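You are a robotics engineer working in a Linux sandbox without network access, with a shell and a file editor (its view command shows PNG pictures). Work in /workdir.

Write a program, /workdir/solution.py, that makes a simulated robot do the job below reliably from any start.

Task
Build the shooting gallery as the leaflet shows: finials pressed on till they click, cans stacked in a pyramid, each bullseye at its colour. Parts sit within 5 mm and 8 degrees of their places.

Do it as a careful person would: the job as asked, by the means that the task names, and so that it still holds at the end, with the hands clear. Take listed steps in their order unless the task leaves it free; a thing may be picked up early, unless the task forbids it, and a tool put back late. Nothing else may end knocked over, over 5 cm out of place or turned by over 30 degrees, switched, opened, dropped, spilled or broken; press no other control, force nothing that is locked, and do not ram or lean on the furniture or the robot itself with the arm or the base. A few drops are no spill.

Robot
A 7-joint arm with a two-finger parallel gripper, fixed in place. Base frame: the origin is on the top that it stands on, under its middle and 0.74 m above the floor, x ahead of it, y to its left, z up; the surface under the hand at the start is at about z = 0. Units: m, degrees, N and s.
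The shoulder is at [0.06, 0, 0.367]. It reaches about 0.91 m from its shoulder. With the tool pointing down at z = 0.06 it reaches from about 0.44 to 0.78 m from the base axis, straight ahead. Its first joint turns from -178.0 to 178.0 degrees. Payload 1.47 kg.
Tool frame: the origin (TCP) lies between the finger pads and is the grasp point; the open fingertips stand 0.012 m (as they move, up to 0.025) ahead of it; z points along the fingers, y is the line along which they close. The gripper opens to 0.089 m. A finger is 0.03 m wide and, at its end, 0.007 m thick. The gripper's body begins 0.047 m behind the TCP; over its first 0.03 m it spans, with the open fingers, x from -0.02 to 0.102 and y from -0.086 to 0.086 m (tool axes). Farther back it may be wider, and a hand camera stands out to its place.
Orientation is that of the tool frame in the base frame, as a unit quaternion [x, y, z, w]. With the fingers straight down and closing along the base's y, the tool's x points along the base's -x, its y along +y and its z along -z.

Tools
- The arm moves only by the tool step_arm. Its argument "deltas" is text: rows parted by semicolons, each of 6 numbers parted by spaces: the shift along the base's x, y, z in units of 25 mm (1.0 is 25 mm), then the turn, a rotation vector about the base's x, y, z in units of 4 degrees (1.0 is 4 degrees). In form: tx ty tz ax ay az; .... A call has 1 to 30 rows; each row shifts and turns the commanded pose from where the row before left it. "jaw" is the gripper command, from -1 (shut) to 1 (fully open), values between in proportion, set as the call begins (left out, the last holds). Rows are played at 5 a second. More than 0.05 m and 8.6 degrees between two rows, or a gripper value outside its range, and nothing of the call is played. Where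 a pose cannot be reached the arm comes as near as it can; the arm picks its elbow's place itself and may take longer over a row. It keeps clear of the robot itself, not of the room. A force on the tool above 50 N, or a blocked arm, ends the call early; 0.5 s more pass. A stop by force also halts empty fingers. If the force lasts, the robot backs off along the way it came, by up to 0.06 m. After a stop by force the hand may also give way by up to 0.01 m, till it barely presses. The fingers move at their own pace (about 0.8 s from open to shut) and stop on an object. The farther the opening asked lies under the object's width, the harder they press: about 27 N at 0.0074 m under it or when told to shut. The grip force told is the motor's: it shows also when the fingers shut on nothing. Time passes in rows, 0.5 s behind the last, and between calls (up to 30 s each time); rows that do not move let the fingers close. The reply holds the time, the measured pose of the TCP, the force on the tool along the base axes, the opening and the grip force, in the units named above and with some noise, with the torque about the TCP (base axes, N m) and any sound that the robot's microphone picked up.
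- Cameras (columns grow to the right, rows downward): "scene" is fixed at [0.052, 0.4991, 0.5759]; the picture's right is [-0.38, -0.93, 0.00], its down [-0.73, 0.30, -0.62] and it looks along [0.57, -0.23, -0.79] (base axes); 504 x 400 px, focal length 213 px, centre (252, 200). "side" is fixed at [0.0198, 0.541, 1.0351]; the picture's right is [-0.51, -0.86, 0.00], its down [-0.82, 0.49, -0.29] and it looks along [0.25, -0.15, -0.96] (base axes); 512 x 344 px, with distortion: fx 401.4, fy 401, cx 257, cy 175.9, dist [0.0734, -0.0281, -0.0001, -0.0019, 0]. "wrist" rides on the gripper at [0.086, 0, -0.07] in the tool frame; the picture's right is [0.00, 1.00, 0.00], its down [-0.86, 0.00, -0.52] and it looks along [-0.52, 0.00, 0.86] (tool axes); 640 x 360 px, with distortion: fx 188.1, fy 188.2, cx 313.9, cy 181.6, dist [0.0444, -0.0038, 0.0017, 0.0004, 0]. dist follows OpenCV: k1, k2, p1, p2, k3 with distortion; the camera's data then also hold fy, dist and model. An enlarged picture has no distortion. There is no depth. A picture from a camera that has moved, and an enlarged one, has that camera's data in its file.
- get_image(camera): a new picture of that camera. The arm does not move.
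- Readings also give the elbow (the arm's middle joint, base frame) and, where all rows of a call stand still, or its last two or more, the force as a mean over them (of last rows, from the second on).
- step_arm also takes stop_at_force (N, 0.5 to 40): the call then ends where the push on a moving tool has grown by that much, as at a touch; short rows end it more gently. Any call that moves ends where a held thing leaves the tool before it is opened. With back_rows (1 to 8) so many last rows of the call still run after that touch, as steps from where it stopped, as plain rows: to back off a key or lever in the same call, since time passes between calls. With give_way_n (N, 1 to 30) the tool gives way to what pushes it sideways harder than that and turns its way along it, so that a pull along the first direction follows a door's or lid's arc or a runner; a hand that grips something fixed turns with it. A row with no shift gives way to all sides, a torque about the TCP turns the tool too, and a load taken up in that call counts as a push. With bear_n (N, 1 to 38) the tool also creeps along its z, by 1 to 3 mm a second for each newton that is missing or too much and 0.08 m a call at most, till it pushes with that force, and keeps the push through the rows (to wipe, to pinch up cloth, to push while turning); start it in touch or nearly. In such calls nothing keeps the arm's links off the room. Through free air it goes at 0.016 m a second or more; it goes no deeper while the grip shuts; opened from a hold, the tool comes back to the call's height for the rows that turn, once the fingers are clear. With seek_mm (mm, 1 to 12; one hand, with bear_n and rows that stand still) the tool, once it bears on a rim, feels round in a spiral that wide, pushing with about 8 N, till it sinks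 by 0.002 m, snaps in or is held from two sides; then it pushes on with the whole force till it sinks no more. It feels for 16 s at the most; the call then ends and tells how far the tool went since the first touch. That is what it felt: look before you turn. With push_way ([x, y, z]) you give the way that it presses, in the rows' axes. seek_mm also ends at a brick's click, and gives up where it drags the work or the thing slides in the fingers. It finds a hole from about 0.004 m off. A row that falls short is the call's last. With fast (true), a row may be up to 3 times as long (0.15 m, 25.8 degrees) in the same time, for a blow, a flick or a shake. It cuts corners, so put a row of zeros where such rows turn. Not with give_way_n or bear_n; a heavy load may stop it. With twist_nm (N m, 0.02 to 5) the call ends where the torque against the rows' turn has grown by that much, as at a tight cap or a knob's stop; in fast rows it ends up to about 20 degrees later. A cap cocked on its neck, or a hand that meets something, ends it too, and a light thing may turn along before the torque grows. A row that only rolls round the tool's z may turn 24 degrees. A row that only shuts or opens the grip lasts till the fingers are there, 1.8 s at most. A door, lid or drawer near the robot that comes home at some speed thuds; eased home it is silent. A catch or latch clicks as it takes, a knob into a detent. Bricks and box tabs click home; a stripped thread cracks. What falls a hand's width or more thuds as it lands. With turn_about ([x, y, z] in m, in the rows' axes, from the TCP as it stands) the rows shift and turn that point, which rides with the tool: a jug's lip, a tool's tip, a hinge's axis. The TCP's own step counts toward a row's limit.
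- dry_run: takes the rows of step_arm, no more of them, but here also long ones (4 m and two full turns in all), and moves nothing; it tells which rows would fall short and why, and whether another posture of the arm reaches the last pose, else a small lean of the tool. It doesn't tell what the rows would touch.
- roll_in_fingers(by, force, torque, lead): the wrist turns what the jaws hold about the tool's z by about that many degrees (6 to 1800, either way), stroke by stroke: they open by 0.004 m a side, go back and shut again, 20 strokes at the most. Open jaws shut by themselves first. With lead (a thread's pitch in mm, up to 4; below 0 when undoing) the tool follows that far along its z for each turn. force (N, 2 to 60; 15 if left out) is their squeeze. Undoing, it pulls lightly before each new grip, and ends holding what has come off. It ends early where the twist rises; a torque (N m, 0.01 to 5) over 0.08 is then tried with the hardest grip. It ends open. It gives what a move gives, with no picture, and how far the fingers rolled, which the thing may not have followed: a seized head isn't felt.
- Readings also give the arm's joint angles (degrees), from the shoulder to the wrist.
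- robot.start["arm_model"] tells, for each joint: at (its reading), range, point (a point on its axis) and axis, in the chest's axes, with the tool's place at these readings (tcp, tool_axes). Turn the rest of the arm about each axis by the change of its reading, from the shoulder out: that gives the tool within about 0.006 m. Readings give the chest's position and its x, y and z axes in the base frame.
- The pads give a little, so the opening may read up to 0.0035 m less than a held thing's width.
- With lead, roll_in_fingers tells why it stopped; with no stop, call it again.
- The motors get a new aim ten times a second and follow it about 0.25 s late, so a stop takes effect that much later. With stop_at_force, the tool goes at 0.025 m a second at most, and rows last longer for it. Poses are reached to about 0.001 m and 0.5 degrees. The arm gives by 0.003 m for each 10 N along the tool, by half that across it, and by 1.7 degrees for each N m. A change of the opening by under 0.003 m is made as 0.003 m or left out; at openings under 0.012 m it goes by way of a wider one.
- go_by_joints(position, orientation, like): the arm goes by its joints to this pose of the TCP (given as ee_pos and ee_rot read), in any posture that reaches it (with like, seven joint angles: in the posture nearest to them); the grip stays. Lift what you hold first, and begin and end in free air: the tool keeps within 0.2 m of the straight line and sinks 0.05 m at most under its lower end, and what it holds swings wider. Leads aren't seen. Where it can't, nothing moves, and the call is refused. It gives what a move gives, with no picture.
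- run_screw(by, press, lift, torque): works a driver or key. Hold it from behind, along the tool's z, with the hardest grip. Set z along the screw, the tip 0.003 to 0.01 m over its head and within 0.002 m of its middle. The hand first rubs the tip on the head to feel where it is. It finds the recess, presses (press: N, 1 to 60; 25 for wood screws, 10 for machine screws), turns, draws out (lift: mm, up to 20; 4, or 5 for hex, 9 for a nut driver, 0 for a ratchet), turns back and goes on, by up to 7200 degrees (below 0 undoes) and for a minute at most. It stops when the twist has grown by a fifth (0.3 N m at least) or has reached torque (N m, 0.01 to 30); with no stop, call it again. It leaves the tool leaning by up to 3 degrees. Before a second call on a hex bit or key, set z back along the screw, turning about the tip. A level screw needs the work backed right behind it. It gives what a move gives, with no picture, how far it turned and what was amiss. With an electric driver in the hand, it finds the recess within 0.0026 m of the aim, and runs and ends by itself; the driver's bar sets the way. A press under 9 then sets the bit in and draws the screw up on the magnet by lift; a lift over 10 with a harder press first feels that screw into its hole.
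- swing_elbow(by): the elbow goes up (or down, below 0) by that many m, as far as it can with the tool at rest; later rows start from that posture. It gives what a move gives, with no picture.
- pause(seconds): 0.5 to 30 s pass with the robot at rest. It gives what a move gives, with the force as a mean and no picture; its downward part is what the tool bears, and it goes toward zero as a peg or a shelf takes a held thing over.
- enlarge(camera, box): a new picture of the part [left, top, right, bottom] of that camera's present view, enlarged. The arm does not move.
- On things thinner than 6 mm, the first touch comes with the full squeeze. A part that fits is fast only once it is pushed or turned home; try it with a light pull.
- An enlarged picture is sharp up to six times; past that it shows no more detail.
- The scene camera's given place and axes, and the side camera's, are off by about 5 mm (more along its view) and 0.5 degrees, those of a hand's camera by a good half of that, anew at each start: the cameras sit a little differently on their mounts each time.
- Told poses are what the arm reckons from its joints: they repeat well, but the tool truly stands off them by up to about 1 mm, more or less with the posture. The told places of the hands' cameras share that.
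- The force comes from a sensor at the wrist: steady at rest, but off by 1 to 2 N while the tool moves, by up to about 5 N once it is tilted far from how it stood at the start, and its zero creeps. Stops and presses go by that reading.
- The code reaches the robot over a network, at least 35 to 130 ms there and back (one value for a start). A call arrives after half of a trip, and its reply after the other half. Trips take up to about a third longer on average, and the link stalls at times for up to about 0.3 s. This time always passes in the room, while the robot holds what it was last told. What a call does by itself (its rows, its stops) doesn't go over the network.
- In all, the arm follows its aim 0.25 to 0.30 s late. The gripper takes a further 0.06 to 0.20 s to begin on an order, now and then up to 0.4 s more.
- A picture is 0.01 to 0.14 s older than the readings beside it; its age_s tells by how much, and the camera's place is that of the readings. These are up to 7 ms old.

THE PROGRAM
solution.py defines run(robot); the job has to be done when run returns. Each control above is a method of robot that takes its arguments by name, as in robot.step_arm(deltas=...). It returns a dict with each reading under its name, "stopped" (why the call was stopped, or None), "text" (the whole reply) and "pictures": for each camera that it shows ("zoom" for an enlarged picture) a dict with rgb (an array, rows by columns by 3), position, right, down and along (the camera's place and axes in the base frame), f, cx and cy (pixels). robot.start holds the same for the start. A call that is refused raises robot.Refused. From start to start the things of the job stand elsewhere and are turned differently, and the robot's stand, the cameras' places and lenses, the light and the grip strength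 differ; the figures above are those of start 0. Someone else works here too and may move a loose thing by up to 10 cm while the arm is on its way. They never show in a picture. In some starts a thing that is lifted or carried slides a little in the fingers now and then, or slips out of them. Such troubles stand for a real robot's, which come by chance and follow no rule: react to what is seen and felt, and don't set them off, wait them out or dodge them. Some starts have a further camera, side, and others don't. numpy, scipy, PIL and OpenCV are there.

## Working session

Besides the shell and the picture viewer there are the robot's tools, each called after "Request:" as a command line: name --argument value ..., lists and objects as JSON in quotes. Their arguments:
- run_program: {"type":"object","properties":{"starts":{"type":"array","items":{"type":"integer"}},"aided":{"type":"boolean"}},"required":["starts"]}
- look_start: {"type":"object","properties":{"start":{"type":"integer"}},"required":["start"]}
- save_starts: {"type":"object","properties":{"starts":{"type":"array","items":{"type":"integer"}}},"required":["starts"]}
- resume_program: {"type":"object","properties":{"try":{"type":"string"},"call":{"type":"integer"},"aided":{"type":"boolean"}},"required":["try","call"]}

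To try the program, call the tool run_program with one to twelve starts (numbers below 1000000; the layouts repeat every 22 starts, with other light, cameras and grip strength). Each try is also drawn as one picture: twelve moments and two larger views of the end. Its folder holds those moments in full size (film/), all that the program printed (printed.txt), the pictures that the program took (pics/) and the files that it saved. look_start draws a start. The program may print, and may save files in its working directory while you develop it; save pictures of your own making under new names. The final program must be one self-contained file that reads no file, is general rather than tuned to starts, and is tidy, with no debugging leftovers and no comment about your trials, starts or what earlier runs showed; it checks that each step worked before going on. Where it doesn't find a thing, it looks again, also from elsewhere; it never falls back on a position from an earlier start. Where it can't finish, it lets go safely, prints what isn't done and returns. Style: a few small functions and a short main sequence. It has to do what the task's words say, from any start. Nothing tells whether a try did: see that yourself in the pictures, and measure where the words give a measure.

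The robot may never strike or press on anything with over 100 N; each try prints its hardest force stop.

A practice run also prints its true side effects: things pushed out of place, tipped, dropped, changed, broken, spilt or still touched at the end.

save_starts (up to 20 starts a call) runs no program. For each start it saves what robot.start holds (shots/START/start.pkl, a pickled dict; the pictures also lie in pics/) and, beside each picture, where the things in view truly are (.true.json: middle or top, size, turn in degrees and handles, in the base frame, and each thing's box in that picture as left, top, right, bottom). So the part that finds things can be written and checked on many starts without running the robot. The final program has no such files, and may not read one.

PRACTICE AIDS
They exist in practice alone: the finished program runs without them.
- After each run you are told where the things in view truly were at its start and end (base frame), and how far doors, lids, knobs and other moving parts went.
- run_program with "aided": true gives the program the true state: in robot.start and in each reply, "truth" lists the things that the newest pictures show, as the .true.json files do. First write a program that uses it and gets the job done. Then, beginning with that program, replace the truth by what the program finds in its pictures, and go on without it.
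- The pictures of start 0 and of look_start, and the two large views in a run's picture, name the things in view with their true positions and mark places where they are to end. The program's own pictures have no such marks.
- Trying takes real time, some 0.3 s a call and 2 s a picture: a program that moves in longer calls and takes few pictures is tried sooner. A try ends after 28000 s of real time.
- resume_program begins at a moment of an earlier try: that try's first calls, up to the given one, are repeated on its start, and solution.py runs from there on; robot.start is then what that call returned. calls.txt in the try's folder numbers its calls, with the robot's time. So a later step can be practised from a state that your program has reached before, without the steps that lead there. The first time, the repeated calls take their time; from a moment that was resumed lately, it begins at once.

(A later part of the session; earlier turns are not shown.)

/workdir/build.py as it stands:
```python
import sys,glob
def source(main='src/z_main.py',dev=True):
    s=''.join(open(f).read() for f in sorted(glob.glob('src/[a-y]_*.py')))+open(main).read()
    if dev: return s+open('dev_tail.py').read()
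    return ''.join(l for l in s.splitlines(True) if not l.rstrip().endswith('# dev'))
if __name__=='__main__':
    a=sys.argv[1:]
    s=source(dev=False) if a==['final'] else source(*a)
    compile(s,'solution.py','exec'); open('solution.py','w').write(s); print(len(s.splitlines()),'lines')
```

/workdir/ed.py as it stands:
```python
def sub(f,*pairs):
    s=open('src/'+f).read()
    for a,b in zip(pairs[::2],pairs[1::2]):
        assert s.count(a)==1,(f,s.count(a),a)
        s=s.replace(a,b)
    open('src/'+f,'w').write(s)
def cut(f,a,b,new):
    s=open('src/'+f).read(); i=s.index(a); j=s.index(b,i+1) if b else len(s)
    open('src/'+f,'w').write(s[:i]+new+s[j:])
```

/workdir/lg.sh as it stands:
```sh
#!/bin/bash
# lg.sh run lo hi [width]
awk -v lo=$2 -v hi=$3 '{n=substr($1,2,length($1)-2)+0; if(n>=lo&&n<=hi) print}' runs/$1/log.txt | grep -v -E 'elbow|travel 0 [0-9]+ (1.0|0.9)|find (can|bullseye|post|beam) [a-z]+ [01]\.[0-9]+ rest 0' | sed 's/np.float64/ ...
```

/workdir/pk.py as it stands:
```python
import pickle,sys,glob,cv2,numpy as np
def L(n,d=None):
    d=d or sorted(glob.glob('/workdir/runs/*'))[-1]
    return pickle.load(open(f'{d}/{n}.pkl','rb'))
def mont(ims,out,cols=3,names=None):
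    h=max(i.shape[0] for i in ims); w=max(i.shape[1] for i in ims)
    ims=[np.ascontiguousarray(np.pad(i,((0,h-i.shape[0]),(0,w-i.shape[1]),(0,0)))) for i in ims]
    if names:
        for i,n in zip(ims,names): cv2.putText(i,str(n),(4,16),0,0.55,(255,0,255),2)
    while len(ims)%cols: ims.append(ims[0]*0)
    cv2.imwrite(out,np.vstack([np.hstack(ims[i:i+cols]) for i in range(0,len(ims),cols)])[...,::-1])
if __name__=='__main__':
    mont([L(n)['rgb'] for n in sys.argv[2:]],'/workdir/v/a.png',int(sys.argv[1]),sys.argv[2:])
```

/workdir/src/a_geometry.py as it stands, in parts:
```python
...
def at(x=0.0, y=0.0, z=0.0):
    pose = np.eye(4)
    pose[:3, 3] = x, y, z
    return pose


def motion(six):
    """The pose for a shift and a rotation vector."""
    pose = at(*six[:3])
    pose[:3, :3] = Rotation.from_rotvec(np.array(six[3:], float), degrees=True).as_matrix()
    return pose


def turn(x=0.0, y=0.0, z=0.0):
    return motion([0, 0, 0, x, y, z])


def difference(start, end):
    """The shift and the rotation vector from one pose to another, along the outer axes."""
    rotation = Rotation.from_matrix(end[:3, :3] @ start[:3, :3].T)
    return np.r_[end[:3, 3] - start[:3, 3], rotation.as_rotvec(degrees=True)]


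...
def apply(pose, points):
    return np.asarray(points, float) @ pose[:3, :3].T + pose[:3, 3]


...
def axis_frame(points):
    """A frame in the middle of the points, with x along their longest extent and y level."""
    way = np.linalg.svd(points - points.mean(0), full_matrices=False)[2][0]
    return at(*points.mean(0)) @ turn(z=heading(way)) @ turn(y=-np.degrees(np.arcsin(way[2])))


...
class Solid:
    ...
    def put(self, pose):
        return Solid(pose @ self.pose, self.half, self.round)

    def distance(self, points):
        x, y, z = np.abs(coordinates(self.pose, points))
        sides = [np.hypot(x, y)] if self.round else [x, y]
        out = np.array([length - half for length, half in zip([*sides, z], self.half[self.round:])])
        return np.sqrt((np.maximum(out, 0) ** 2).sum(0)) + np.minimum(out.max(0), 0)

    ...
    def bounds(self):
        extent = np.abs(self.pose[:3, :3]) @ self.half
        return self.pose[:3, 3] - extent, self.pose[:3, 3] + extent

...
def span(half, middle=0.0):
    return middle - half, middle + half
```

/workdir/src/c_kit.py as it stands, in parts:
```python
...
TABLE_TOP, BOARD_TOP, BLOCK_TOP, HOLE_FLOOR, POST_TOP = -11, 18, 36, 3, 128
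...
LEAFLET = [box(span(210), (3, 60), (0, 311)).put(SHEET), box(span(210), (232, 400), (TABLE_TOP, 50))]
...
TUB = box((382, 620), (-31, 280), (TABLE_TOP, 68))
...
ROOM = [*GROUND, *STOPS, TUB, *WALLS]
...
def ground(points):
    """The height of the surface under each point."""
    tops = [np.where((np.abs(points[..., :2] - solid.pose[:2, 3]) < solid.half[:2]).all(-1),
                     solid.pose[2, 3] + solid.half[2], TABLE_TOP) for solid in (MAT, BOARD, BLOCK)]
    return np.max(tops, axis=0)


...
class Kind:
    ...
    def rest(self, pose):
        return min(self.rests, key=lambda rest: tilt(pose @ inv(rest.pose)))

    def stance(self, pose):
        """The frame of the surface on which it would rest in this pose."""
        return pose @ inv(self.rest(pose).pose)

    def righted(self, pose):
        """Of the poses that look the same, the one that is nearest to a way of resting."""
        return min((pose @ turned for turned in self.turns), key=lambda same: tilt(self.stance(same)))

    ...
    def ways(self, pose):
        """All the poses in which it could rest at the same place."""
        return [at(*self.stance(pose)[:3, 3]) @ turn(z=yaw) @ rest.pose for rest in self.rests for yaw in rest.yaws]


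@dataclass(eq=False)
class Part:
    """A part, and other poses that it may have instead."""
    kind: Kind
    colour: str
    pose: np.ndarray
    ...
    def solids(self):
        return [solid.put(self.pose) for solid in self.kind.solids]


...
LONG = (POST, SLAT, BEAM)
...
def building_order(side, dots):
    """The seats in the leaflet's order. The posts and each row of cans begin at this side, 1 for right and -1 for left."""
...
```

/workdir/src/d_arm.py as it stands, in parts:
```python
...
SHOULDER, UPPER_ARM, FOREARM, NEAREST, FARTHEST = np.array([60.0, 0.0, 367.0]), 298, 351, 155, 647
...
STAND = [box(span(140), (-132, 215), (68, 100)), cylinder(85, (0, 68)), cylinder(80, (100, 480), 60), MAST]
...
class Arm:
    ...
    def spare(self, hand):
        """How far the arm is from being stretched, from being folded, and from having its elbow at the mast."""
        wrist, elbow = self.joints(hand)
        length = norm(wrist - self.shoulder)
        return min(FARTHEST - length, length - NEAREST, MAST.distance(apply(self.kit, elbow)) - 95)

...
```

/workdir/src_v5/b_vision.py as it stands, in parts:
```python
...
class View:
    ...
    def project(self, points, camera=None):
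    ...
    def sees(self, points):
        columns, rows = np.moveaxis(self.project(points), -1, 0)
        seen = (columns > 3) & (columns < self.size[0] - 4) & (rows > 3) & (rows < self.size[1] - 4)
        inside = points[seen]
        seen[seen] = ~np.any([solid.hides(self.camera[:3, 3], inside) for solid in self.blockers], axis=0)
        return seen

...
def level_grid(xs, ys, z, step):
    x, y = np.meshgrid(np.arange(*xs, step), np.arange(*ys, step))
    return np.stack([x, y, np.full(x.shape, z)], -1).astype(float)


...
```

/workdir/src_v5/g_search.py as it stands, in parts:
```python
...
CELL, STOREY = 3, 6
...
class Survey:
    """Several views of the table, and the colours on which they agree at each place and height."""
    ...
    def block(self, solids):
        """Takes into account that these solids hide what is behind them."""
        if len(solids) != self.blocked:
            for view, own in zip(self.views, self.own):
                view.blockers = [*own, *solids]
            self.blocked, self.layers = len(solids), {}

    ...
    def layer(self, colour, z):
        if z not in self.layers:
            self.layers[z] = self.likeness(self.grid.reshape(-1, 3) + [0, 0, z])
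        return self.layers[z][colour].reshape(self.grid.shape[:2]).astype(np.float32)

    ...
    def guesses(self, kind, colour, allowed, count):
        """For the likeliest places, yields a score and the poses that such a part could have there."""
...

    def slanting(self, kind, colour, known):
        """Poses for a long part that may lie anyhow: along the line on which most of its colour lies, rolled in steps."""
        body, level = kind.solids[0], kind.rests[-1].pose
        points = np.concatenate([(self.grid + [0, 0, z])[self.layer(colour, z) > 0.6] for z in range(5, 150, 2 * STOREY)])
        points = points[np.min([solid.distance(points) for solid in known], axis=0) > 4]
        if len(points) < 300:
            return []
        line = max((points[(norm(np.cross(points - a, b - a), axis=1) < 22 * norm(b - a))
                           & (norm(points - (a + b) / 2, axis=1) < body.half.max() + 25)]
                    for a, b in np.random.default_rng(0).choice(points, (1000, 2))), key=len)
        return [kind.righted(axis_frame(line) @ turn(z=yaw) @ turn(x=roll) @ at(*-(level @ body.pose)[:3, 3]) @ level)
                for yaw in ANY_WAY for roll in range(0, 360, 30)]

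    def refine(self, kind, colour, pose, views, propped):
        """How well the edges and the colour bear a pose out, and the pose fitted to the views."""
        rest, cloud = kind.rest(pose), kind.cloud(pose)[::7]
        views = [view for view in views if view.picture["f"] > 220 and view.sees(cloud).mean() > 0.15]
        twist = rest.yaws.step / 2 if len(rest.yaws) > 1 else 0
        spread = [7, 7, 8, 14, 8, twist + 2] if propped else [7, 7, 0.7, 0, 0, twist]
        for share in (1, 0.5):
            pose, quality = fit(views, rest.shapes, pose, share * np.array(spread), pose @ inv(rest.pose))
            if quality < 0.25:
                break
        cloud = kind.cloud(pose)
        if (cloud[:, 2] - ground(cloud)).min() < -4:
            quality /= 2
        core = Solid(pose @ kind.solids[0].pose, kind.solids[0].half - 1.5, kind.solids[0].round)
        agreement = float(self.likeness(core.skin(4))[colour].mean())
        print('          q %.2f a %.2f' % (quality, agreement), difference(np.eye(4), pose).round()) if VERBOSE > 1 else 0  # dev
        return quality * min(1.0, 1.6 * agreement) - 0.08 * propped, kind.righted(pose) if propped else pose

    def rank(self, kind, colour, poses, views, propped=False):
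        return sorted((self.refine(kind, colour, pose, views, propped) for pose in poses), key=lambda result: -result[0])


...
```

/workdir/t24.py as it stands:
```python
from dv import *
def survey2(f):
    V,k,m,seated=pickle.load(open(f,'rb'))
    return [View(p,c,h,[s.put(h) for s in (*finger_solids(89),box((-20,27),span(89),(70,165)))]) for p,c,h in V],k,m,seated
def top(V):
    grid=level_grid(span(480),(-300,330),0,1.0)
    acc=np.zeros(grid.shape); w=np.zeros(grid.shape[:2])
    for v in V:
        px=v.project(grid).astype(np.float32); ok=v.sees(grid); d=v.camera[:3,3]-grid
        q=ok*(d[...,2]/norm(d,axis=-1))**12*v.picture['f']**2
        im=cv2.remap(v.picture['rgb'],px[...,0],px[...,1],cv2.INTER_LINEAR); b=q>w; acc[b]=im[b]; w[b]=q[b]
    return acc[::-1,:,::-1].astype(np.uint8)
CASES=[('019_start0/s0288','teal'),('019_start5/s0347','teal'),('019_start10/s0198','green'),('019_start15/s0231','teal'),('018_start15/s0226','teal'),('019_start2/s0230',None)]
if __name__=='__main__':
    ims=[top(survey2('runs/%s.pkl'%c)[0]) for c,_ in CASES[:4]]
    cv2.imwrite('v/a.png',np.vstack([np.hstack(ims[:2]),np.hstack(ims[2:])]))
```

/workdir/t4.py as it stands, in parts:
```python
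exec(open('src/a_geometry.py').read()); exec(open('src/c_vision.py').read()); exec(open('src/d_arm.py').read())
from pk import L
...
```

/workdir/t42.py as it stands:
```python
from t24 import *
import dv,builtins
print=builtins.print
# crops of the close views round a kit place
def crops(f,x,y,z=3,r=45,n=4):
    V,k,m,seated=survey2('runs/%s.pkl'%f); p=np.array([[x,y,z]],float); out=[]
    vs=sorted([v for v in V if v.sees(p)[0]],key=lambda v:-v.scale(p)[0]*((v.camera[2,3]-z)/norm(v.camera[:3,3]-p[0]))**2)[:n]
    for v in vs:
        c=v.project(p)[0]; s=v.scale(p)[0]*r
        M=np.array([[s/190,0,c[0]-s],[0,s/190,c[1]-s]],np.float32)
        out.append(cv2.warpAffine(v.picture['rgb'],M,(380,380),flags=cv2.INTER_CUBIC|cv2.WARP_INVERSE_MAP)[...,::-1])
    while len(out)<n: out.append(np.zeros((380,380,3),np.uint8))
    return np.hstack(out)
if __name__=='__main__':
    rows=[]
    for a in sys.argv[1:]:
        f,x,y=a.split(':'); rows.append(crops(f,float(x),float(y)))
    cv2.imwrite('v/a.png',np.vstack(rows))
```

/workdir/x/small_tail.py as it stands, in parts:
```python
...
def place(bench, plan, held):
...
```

View /workdir/v/a.png

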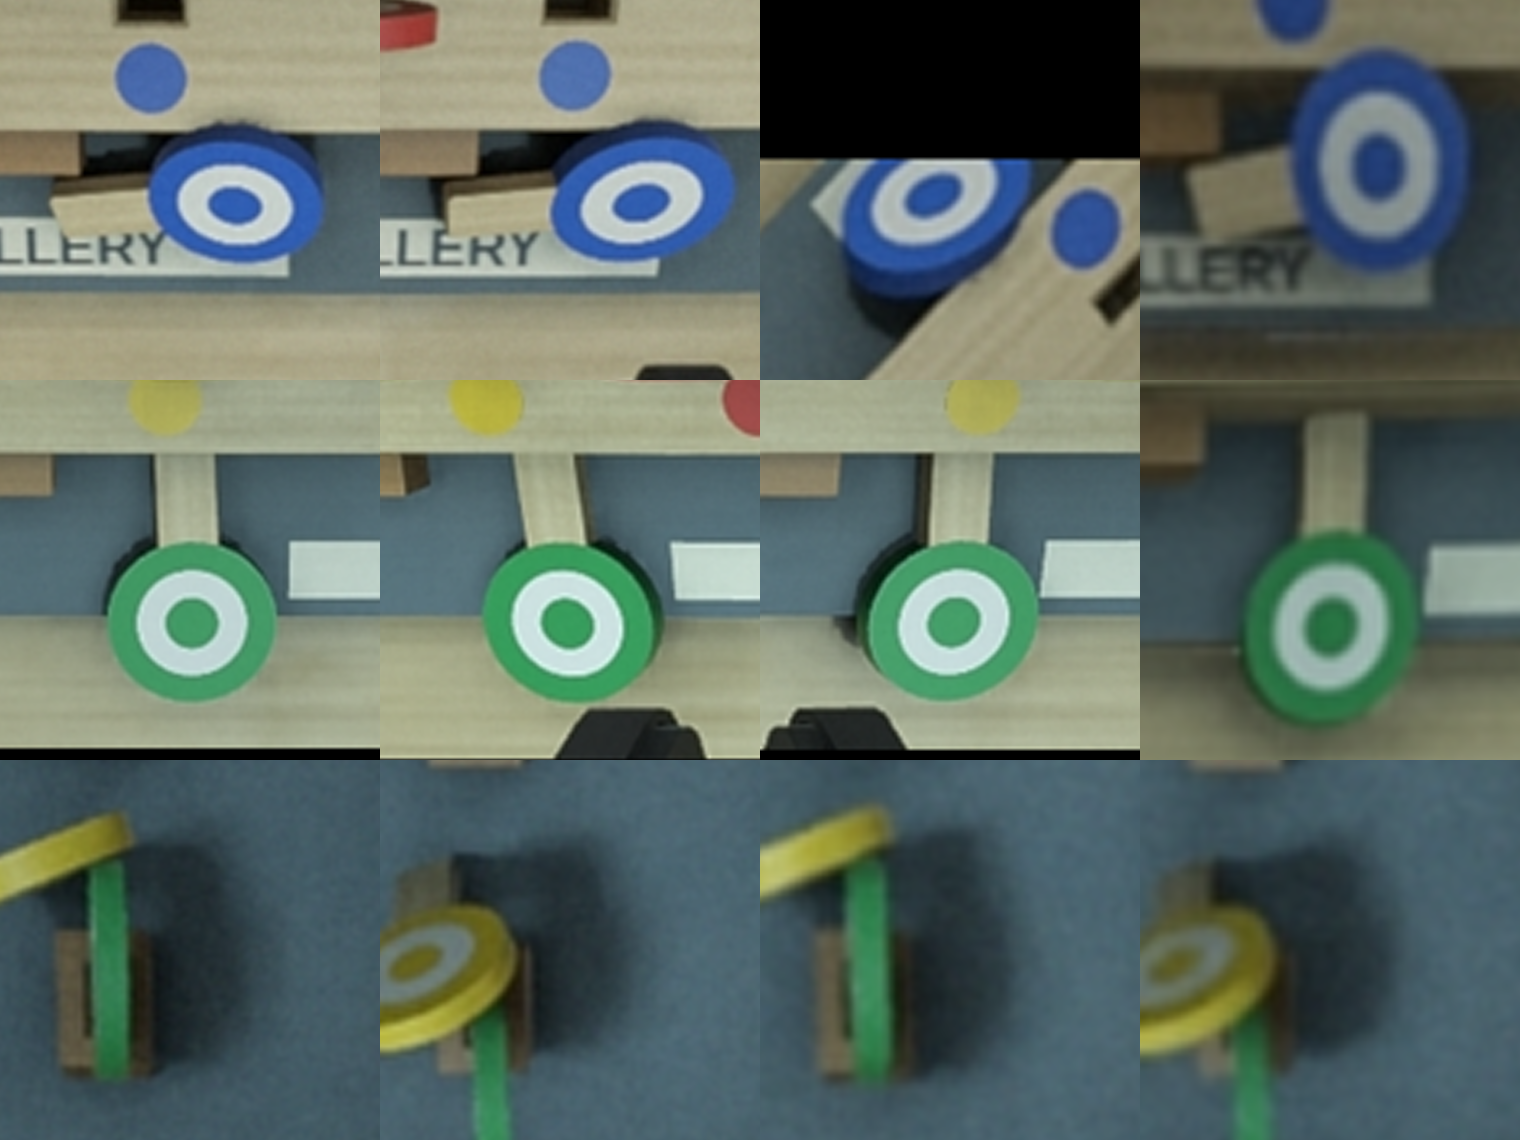

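```bash
cd /workdir && ./lg.sh 027_start67 760 800 200 | grep -v travel; ./lg.sh 027_start73 860 926 200 | grep -v travel;  ./lg.sh 027_start71 870 976 200 | grep -v travel; ./lg.sh 027_start86 420 556 200 | grep -v travel; ./lg.sh 027_start70 480 592 200 | grep -v travel; ./lg.sh 027_start79 1030 1046 200 | grep -v travel; python3 t42.py 027_start86/s0425:235:141 027_start86/s0753:235:141 027_start79/s1034:-165:-28
```

```text
[762] leaflet [-18.93 2.93 -0. -0. -0. 0.17] 0.7647058823529411
[775] inspect bullseye blue 49 -88 2:0.21 2:0.19 2:0.19 2:0.18 2:0.15
[787] inspect bullseye blue 32 -59 0:0.11 0:0.03 0:0.01 0:-0.04
[800] inspect bullseye blue -271 35 0:0.03 0:0.03 0:-0.05 0:-0.05
[800] Trouble with the blue bullseye: none was found
[861] leaflet [ 0.95 0.17 0. 0. 0. -0.06] 0.7347670250896058
[876] inspect bullseye green 66 67 0:0.11 0:0.00 0:-0.02 0:-0.04
[888] inspect bullseye green -69 68 0:0.22 0:0.05 0:0.00 0:-0.08
[901] inspect bullseye green 6 68 0:0.07 0:0.04 0:0.00 0:-0.08
[914] inspect bullseye green 82 68 0:0.10 0:0.00 0:-0.02 0:-0.02
[926] inspect bullseye green -36 65 0:0.00 0:0.00 0:-0.02 0:-0.08
[926] Trouble with the green bullseye: none was found
[871] leaflet [-6.48 -0.06 -0. -0. 0. 1.03] 0.6517241379310345
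[887] inspect bullseye blue -275 35 0:0.77 0:0.77 0:0.71 0:0.71
[902] inspect bullseye yellow -274 -66 0:0.03 0:0.02 0:-0.05 0:-0.05
[930] inspect bullseye yellow -217 -66 0:0.29 0:0.27 0:0.24 0:0.23 0:0.15
[951] inspect bullseye yellow -90 -53 0:0.02 0:0.01 0:-0.04 0:-0.06
[976] inspect bullseye yellow -84 -72 2:0.04 2:0.04 2:0.04 2:0.04 2:0.03
[976] Trouble with the yellow bullseye: none was found
[425] leaflet [16.01 0.64 0. 0. -0. 1.38] 0.44412607449856734
[439] inspect bullseye blue -274 35 0:0.86 0:0.86
[456] inspect finial white 362 155 1:0.47 2:0.45 2:0.45 2:0.45 2:0.45
[456] Trouble with the white finial: none was found
[498] leaflet [15.92 -0.31 -0. -0. -0. 0.95] 0.7417840375586855
[532] leaflet [15.9 -0.3 -0. -0. -0. 1.01] 0.6350574712643678
[551] inspect finial white 362 156 1:0.54 2:0.47 2:0.47 2:0.47 2:0.47
[551] find finial white 0.54 rest 1 [363. 158. -6. 4. -11. 67.] 2:0.47 2:0.47 2:0.47 rivals 5
[551] plan finial white rest 1 cost 6.2 grip [ 0.4 11.1 10.5 -73.7 -61.9 61.9] pick [352. 161. 7.] yaw 158 tilt 13 roll -11 129 [-140. -185. -0.5]
[555] sight finial [ 3.44 12.1 7.32 29.42 93.44 -137.07] 0.88 [0.48 0.47 0.41 0.39] 2
[555] Trouble with the white finial: there is no way to grip it
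[481] leaflet [-0.34 1.51 -0. -0. 0. 0.15] 0.6561514195583596
[495] inspect can orange -31 -2 0:0.08 0:0.08 0:0.02 0:0.02
[509] inspect can orange 216 85 0:0.01 0:0.00 0:-0.06 0:-0.07
[524] inspect can orange 46 -115 1:0.14 1:0.14 1:0.11 1:0.10 1:0.08
[536] inspect can orange -10 -114 1:0.20 1:0.17 1:0.17 1:0.13 1:0.12
[548] inspect can orange -48 -114 1:0.14 1:0.14 1:0.14 1:0.14 1:0.07
[548] plan can orange rest 0 cost 1.7 grip [ -5.2 -3. 13.4 51.7 13.9 -142.1] pick [271. -5. 13.] yaw 70 tilt 40 roll 0 194 seat
[557] sight can [ 0.09 1.12 0.27 -0. 0. -0. ] 0.95 [] 0
[564] closed 25.2 [-1.12 -0.02 0.4 ] [0.0, 0.0, 0.1] [-0.02, 0.01, 0.02] 28.0
[565] lifted 25.2 [-0.1, 0.2, -0.4] [-0.01, -0.02, 0.0]
[570] in hand [ 0.09 0.11 -0.28 -0.01 -0.05 0.01] [0.82, 0.8, 0.8]
[574] lined up [ 0.54 -0.37 -1.08 0.25 -0.08 0.08]
[575] lowered [-0. -0.32 0.15 -0.2 0.17 0.07] [0.4, 0.5, 0.0] [-0.08, 0.07, 0.04] 25.2 True
[583] sight can [ 0.73 0.28 0.08 -0. 0. 0. ] 0.93 [] 0
[583] RESULT can orange [ 0.73 0.28 0.08 -0. 0. 0. ]
[583] plan can orange rest 0 cost 1.4 grip [ -2. -5.6 8.7 19.2 13.4 -108.7] pick [268. -75. 9.] yaw 100 tilt 20 roll 0 53 seat
[589] sight can [-12.71 -0.5 12.58 0.07 90. -0.07] 0.18 [0.18 0.18 0.09 0.09] 1
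[589] Trouble with the orange can: it is not where it should be
[1034] leaflet [-10.47 -1.68 0. -0. 0. 1.2 ] 0.6461038961038961
[1046] inspect bullseye blue -171 -43 1:0.61 1:0.61 1:0.61 1:0.61 1:0.51
[1046] find bullseye blue 0.61 rest 1 [-171. -42. 6. 9. -20. -98.] 1:0.61 1:0.61 1:0.61 rivals 1
[1046] Trouble with the blue bullseye: there is no way to grip it
```

View /workdir/v/a.png

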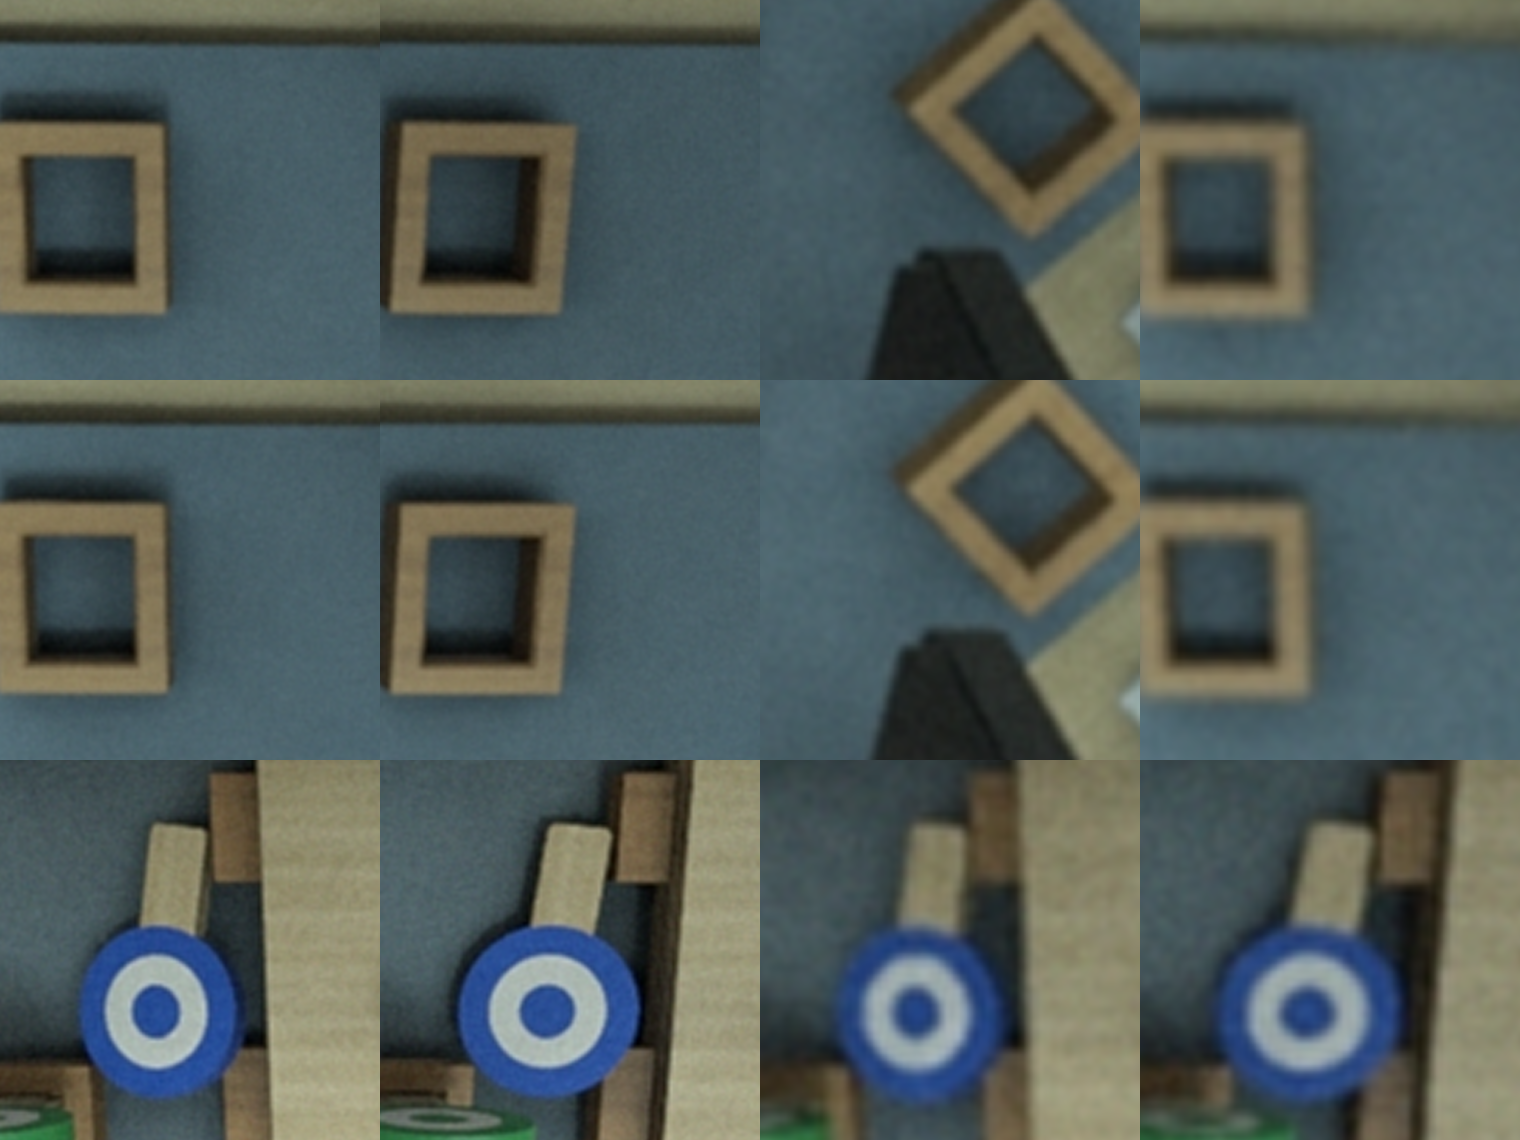

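```bash
cd /workdir && cat dv.py; cat > t43.py <<'EOF'
from t24 import *
import dv,builtins
print=builtins.print
def gains(V):
    v=max(V[1::2],key=lambda v:v.sees(level_grid(span(100),(25,70),18,5)).mean()-norm(v.camera[:2,3])/1000)
    points = level_grid(span(100), (25, 70), BOARD_TOP, 5).reshape(-1, 3); cc,rr=np.rint(v.project(points[v.sees(points)])).astype(int).T
    return np.array([180,170,125])/np.median(v.picture['rgb'][rr,cc],axis=0)
def load(c):
    V,k,m,seated=survey2('runs/%s.pkl'%c); seats=building_order(1 if apply(inv(k),SHOULDER)[0]>0 else -1,['red']*4)
    known=[s.put(p) for i,p in seated for s in seats[i].kind.solids]+[s.put(inv(k)) for s in STAND]
    S=Survey(V,gains(V)); S.block([TUB]+[s for s in known+LEAFLET if s.bounds[1][2]>70])
    return S,known
if __name__=='__main__':
  for a in sys.argv[1:]:
    c,kn,col=a.split(':'); kind=globals()[kn]; S,known=load(c); print('==',a)
    others=known+LEAFLET+ROOM[4:]
    def ok(pose):
        cloud=kind.cloud(at(z=2)@pose); return np.mean(np.min([s.distance(cloud) for s in others],axis=0)<1)<0.25
    for sc,poses in S.guesses(kind,col,ok,8):
        fits=S.rank(kind,col,poses,S.views)
        print('%.2f'%sc,len(poses),(fits[0][1]@kind.solids[0].pose)[:3,3].round(),' '.join('%d:%.2f'%(kind.rests.index(kind.rest(p)),q) for q,p in fits[:5]))
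EOF
python3 t43.py 027_start73/s0861:BULLSEYE:green 027_start67/s0762:BULLSEYE:blue 027_start71/s0871:BULLSEYE:yellow 027_start86/s0425:FINIAL:white
```

```text
import build,pickle,glob,time,sys,json
exec(build.source("x/empty.py",dev=True).split("# ---------------------------------------------------------------- dev wrapper")[0])
from pk import mont
np.set_printoptions(precision=2,suppress=True,linewidth=170)
def survey_of(d):
    V,k,m=pickle.load(open(d if d.endswith('.pkl') else d+'/survey.pkl','rb'))
    return [View(p,c,h,[s.put(h) for s in (*finger_solids(89),box((-20,27),span(89),(70,165)))]) for p,c,h in V],k,m
def draw(v,shapes,pose,im=None):
    im=v.picture['rgb'].copy() if im is None else im
    for m in gather([v],shapes,pose,0.8):
        s,ok=nearest_edges(m)
        for u,a,o in zip(m.pixels,s,ok): cv2.circle(im,tuple(np.rint(u).astype(int).tolist()),1,(0,255,0) if o and abs(a)<2.5*np.hypot(.12*m.scale,.5) else (255,0,255),-1)
    return im
SV=sorted(glob.glob('runs/00[78]*'))
import os
def load(d):
    start,log=pickle.load(open(d+'/calls.pkl','rb'))
    files=[f for f in sorted(glob.glob(d+'/pics/*.png')) if not os.path.basename(f).startswith('000_')]
    return start,log,files
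class Refused(Exception): pass
class Replay:
    Refused=Refused
    def __init__(s,d): s.start,s.log,s.files=load(d); s.i=0; s.k=0
    def __getattr__(s,name):
        def call(**k):
            n,kw,r=s.log[s.i]; s.i+=1
            assert n==name,(s.i,n,name)
            if r.get('pictures'):
                r=dict(r,pictures={c:dict(p) for c,p in r['pictures'].items()})
                for c,p in r['pictures'].items(): p['rgb']=np.ascontiguousarray(cv2.imread(s.files[s.k])[...,::-1]); s.k+=1
            return r
        return call
class Run:
    def __init__(s,d):
        s.d=d; s.start,s.log,s.files=load(d); _,k,m=pickle.load(open(d+'/survey.pkl','rb'))
        s.arm=Arm(type('R',(),{'start':s.start})); s.arm.kit,s.arm.mount=k,m
        s.pic={}; i=0
        for n,(name,kw,r) in enumerate(s.log,1):
            for c in (r.get('pictures') or {}): s.pic[n]=s.files[i]; i+=1
    def hand(s,n):
        s.arm.reading=next(r for _,_,r in s.log[n-1::-1] if 'ee_pos' in r and r['ee_pos'] is not None); return s.arm.hand
    def view(s,n):
        s.hand(n); p=dict(list(s.log[n-1][2]['pictures'].values())[0]); p['rgb']=np.ascontiguousarray(cv2.imread(s.pic[n])[...,::-1])
        return s.arm.wrist_view(p)
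== 027_start73/s0861:BULLSEYE:green
0.27 1 [-14.  71.  61.] 0:0.09
0.26 1 [ 6. 71. 61.] 0:0.09
0.14 12 [ -81. -122.   -8.] 1:0.07 1:0.06 1:0.06 1:0.06 1:0.06
== 027_start67/s0762:BULLSEYE:blue
0.33 4 [ 40. -85.  20.] 2:0.35 2:0.25 2:0.08 2:0.06
== 027_start71/s0871:BULLSEYE:yellow
== 027_start86/s0425:FINIAL:white
0.66 18 [364. 156.   2.] 2:0.63 1:0.61 2:0.54 3:0.54 1:0.54
0.64 17 [215. 211.  -1.] 1:0.47 1:0.43 1:0.40 1:0.39 2:0.36
0.62 15 [-183.  202.   -1.] 1:0.46 1:0.44 1:0.40 0:0.36 2:0.31
0.56 11 [217. 251.  -1.] 1:0.29 1:0.25 1:0.21 0:0.19 2:0.18
0.52 15 [-127.  203.   -0.] 1:0.36 2:0.32 2:0.32 1:0.29 1:0.27
0.51 11 [-39. 205.  -1.] 1:0.43 1:0.42 1:0.41 1:0.36 2:0.31
0.50 7 [ 45. 207.  -1.] 1:0.45 1:0.30 0:0.25 3:0.22 2:0.21
0.49 18 [281. -11.  11.] 1:0.50 1:0.50 1:0.47 1:0.45 1:0.44
```

```bash
cd /workdir && cat src/a_geometry.py | sed -n 1,165p
```

```text
"""Builds the shooting gallery of the leaflet.

Lengths are in mm and angles in degrees; poses are 4x4 matrices.
Kit frame:  origin on the mat under the middle of the base board, x to the right, y to the back.
Part frame: origin in the middle of the part's underside, z up.
Hand frame: origin between the shut fingertips, x toward the camera, y along the jaws, z toward the wrist.
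"""
from contextlib import suppress
from dataclasses import dataclass
from functools import cached_property, lru_cache
from itertools import chain, permutations, product, takewhile

import cv2
import numpy as np
from numpy.linalg import inv, norm
from scipy.ndimage import grey_dilation, map_coordinates, maximum_filter
from scipy.optimize import least_squares
from scipy.spatial.transform import Rotation


class Trouble(Exception):
    """A step did not work."""


class NoRoom(Trouble):
    """The hand cannot get to where it should go."""


def must(stop):
    if stop:
        raise Trouble(f"the arm was {stop.split(';')[0]}")


# ---------------------------------------------------------------- poses and solids

def at(x=0.0, y=0.0, z=0.0):
    pose = np.eye(4)
    pose[:3, 3] = x, y, z
    return pose


def motion(six):
    """The pose for a shift and a rotation vector."""
    pose = at(*six[:3])
    pose[:3, :3] = Rotation.from_rotvec(np.array(six[3:], float), degrees=True).as_matrix()
    return pose


def turn(x=0.0, y=0.0, z=0.0):
    return motion([0, 0, 0, x, y, z])


def difference(start, end):
    """The shift and the rotation vector from one pose to another, along the outer axes."""
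    rotation = Rotation.from_matrix(end[:3, :3] @ start[:3, :3].T)
    return np.r_[end[:3, 3] - start[:3, 3], rotation.as_rotvec(degrees=True)]


def moved(pose, six):
    """The pose shifted, and turned about its own origin, along the outer axes."""
    return at(*pose[:3, 3]) @ motion(six) @ at(*-pose[:3, 3]) @ pose


def apply(pose, points):
    return np.asarray(points, float) @ pose[:3, :3].T + pose[:3, 3]


def coordinates(frame, points):
    """The points' x, y and z in a frame, as three arrays."""
    points = np.asarray(points, float)
    return (frame[:3, :3].T @ (points.reshape(-1, 3).T - frame[:3, 3:])).reshape(3, *points.shape[:-1])


def heading(vector):
    return np.degrees(np.arctan2(vector[1], vector[0]))


def axis_frame(points):
    """A frame in the middle of the points, with x along their longest extent and y level."""
    way = np.linalg.svd(points - points.mean(0), full_matrices=False)[2][0]
    return at(*points.mean(0)) @ turn(z=heading(way)) @ turn(y=-np.degrees(np.arcsin(way[2])))


def tilt(pose):
    return np.degrees(np.arccos(np.clip(pose[2, 2], -1, 1)))


def levelled(pose):
    return at(*pose[:3, 3]) @ turn(z=heading(pose[:, 0]))


def wrap(angle):
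    return (angle + 180) % 360 - 180


def corners(xs, ys, zs):
    return np.array(list(product(xs, ys, zs)), float)


def ring(radius, z, x=0.0, y=0.0):
    angles = np.linspace(0, 2 * np.pi, 64, endpoint=False)
    return np.c_[x + radius * np.cos(angles), y + radius * np.sin(angles), np.full(64, float(z))]


@dataclass(eq=False)
class Solid:
    """A box, or a cylinder along its z."""
    pose: np.ndarray
    half: np.ndarray
    round: bool = False

    def put(self, pose):
        return Solid(pose @ self.pose, self.half, self.round)

    def distance(self, points):
        x, y, z = np.abs(coordinates(self.pose, points))
        sides = [np.hypot(x, y)] if self.round else [x, y]
        out = np.array([length - half for length, half in zip([*sides, z], self.half[self.round:])])
        return np.sqrt((np.maximum(out, 0) ** 2).sum(0)) + np.minimum(out.max(0), 0)

    def hides(self, eye, points):
        enter, leave = 0, 1
        for origin, ends, half in zip(coordinates(self.pose, eye), coordinates(self.pose, points), self.half):
            near, far = (np.array([[-half], [half]]) - origin) / (ends - origin + 1e-9)
            enter, leave = np.maximum(enter, np.minimum(near, far)), np.minimum(leave, np.maximum(near, far))
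        return enter < leave

    @cached_property
    def bounds(self):
        extent = np.abs(self.pose[:3, :3]) @ self.half
        return self.pose[:3, 3] - extent, self.pose[:3, 3] + extent

    def skin(self, spacing):
        """Points on the surface."""
        grid = corners(*(np.linspace(-1, 1, int(np.ceil(2 * h / spacing)) + 1) for h in self.half))
        grid = grid[np.abs(grid).max(1) == 1]
        if self.round:
            grid[:, :2] *= np.abs(grid[:, :2]).max(1)[:, None] / (norm(grid[:, :2], axis=1)[:, None] + 1e-9)
        return apply(self.pose, grid * self.half)


def box(xs, ys, zs):
    limits = np.array([xs, ys, zs], float)
    return Solid(at(*limits.mean(1)), np.abs(limits[:, 1] - limits[:, 0]) / 2)


def cylinder(radius, zs, x=0.0, y=0.0):
    return Solid(at(x, y, np.mean(zs)), np.array([radius, radius, (zs[1] - zs[0]) / 2]), True)


def clearance(points, solids, radii=0.0):
    """The least gap between the points, or balls round them, and the solids; 30 mm counts as plenty."""
    lows, highs = np.array([solid.bounds for solid in solids]).transpose(1, 0, 2)
    apart = np.maximum(lows - (points.T + radii).max(1), (points.T - radii).min(1) - highs).max(1)
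    gap = 30
    for number in np.argsort(apart):
        if apart[number] < gap:
            gap = min(gap, (solids[number].distance(points) - radii).min())
    return gap


def span(half, middle=0.0):
    return middle - half, middle + half
```

```bash
cd /workdir && cat ed.py && python3 - <<'EOF'
from ed import *
sub('d_arm.py','MAST.distance(apply(self.kit, elbow)) - 95)','MAST.distance(apply(self.kit, elbow)) - 108)')
sub('c_kit.py','''        return [at(*self.stance(pose)[:3, 3]) @ turn(z=yaw) @ rest.pose for rest in self.rests for yaw in rest.yaws]
''','''        return [at(*self.stance(pose)[:3, 3]) @ turn(z=yaw) @ rest.pose for rest in self.rests for yaw in rest.yaws]

    def tumbled(self, middle):
        """Poses that are turned in all directions, with the middle of the body at one place."""
        poses = [motion([*middle, *vector]) @ turn(10, 15, 20) @ inv(self.solids[0].pose)
                 for vector in Rotation.create_group("I").as_rotvec(degrees=True)]
        return [self.righted(pose) for pose in poses if sunk(self.cloud(pose)) < 12]
''','''@dataclass(eq=False)
class Rest:''','''def sunk(points):
    """How far the lowest of the points lies under the surface."""
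    return (ground(points) - points[:, 2]).max()


@dataclass(eq=False)
class Rest:''')
cut('g_search.py','    def slanting(','    def refine(','''    def slanting(self, kind, colour, known):
        """Poses for a part that may lie anyhow, at the place or along the line where most of its colour is."""
        body, level, random = kind.solids[0], kind.rests[-1].pose, np.random.default_rng(0)
        heights = range(5, 150, 2 * STOREY) if kind in LONG else range(5, 72, STOREY)
        points = np.concatenate([(self.grid + [0, 0, z])[self.layer(colour, z) > 0.6] for z in heights])
        points = points[np.min([solid.distance(points) for solid in known], axis=0) > 4]
        if len(points) < 1.5 * body.half.max():
            return []
        if kind not in LONG:
            heap = max((points[norm(points - a, axis=1) < norm(body.half)] for a in random.choice(points, 1000)), key=len)
            return kind.tumbled(heap.mean(0))
        line = max((points[(norm(np.cross(points - a, b - a), axis=1) < 22 * norm(b - a))
                           & (norm(points - (a + b) / 2, axis=1) < body.half.max() + 25)]
                    for a, b in random.choice(points, (1000, 2))), key=len)
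        return [kind.righted(axis_frame(line) @ turn(z=yaw) @ turn(x=roll) @ at(*-(level @ body.pose)[:3, 3]) @ level)
                for yaw in ANY_WAY for roll in range(0, 360, 30)]

''')
sub('g_search.py','''        cloud = kind.cloud(pose)
        if (cloud[:, 2] - ground(cloud)).min() < -4:
''','''        if sunk(kind.cloud(pose)) > 4:
''')
EOF
cat > t44.py <<'EOF'
from t43 import *
for a in sys.argv[1:]:
    c,kn,col=a.split(':'); kind=globals()[kn]; S,known=load(c); print('==',a)
    t=time.time(); ps=S.slanting(kind,col,known+LEAFLET+ROOM[2:])
    if not ps: print('none'); continue
    print(len(ps),(ps[0]@kind.solids[0].pose)[:3,3].round())
    fits=S.rank(kind,col,ps,S.views,True); print('t %.1f'%(time.time()-t))
    for q,p in fits[:5]: print('   q %.2f'%q,kind.rests.index(kind.rest(p)),difference(np.eye(4),kind.stance(p)).round(),(p@kind.solids[0].pose)[:3,3].round())
    fits=S.rank(kind,col,[p for _,p in fits[:4]],S.views,True)
    for q,p in fits[:2]: print('   again %.2f'%q,kind.rests.index(kind.rest(p)),difference(np.eye(4),kind.stance(p)).round(),(p@kind.solids[0].pose)[:3,3].round())
EOF
python3 t44.py 027_start73/s0861:BULLSEYE:green 027_start67/s0762:BULLSEYE:blue 027_start71/s0871:BULLSEYE:yellow 027_start79/s1034:BULLSEYE:blue 027_start86/s0425:FINIAL:white
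```

```text
def sub(f,*pairs):
    s=open('src/'+f).read()
    for a,b in zip(pairs[::2],pairs[1::2]):
        assert s.count(a)==1,(f,s.count(a),a)
        s=s.replace(a,b)
    open('src/'+f,'w').write(s)
def cut(f,a,b,new):
    s=open('src/'+f).read(); i=s.index(a); j=s.index(b,i+1) if b else len(s)
    open('src/'+f,'w').write(s[:i]+new+s[j:])
== 027_start73/s0861:BULLSEYE:green
60 [11. 66. 65.]
t 15.0
   q 0.50 2 [ 13.  60.  53. -29.   3.  -0.] [14. 69. 71.]
   q 0.44 2 [ -0.  63.  46. -13.  35.  -3.] [11. 67. 62.]
   q 0.41 2 [  17.   63.   46.   64.  -18. -161.] [ 3. 66. 60.]
   q 0.39 0 [  11.   48.   35.    9.  -47. -172.] [ 7. 70. 72.]
   q 0.39 2 [ 17.  63.  45. -13. -18.   4.] [10. 67. 63.]
   again 0.48 2 [ 13.  61.  55. -29.   4.  -0.] [15. 70. 72.]
   again 0.44 2 [ -0.  62.  44. -13.  36.  -3.] [11. 66. 60.]
== 027_start67/s0762:BULLSEYE:blue
21 [ 47. -89.  18.]
t 10.2
   q 0.46 1 [ 49. -95.  11.  31.   2. -17.] [ 49. -96.  13.]
   q 0.46 1 [ 49. -95.  11.  32.   1. -16.] [ 49. -96.  13.]
   q 0.37 1 [  49.  -95.   11.   13.   42. -153.] [ 49. -96.  14.]
   q 0.30 1 [ 48. -95.  11.  41.   3.  39.] [ 48. -97.  13.]
   q 0.23 1 [ 48. -98.  13.  17.  -9. 114.] [ 49. -98.  16.]
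   again 0.46 1 [ 49. -95.  11.  31.   4. -22.] [ 49. -96.  13.]
   again 0.46 1 [ 49. -95.  12.  30. -10.  46.] [ 49. -97.  14.]
== 027_start71/s0871:BULLSEYE:yellow
none
== 027_start79/s1034:BULLSEYE:blue
40 [-171.  -40.   16.]
t 12.2
   q 0.77 1 [-171.  -43.    5.    8.  -18.  -98.] [-172.  -42.    8.]
   q 0.56 1 [-170.  -42.    8.   -6.  -16.   46.] [-171.  -42.   10.]
   q 0.53 1 [-171.  -42.    5.  -30.    3.  135.] [-172.  -42.    8.]
   q 0.52 1 [-170.  -42.    8.   16.   -4. -103.] [-171.  -42.   11.]
   q 0.47 1 [-171.  -41.    9.   15.    2.  -38.] [-171.  -42.   12.]
   again 0.77 1 [-171.  -42.    3.    9.  -16.  -99.] [-172.  -42.    6.]
   again 0.75 1 [-171.  -43.    4.    8.  -18.  -98.] [-172.  -42.    7.]
== 027_start86/s0425:FINIAL:white
60 [ -3. 206.  48.]
t 14.0
   q 0.35 1 [ 15. 205.  41.  10.  -8.  88.] [ 15. 202.  51.]
   q 0.26 1 [   7.  201.   48.  -59.   -0. -164.] [ 15. 202.  56.]
   q 0.25 1 [-10. 204.  47.   8. -11.  89.] [-10. 201.  57.]
   q 0.24 1 [ 15. 201.  43.  -9.  13.  94.] [ 16. 203.  54.]
   q 0.22 1 [ -5. 201.  43.  -3. -24.  -4.] [-10. 202.  52.]
   again 0.33 1 [ 15. 204.  39.   7.  -6.  88.] [ 15. 201.  50.]
   again 0.26 1 [   7.  201.   48.  -59.    3. -164.] [ 15. 202.  56.]
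```

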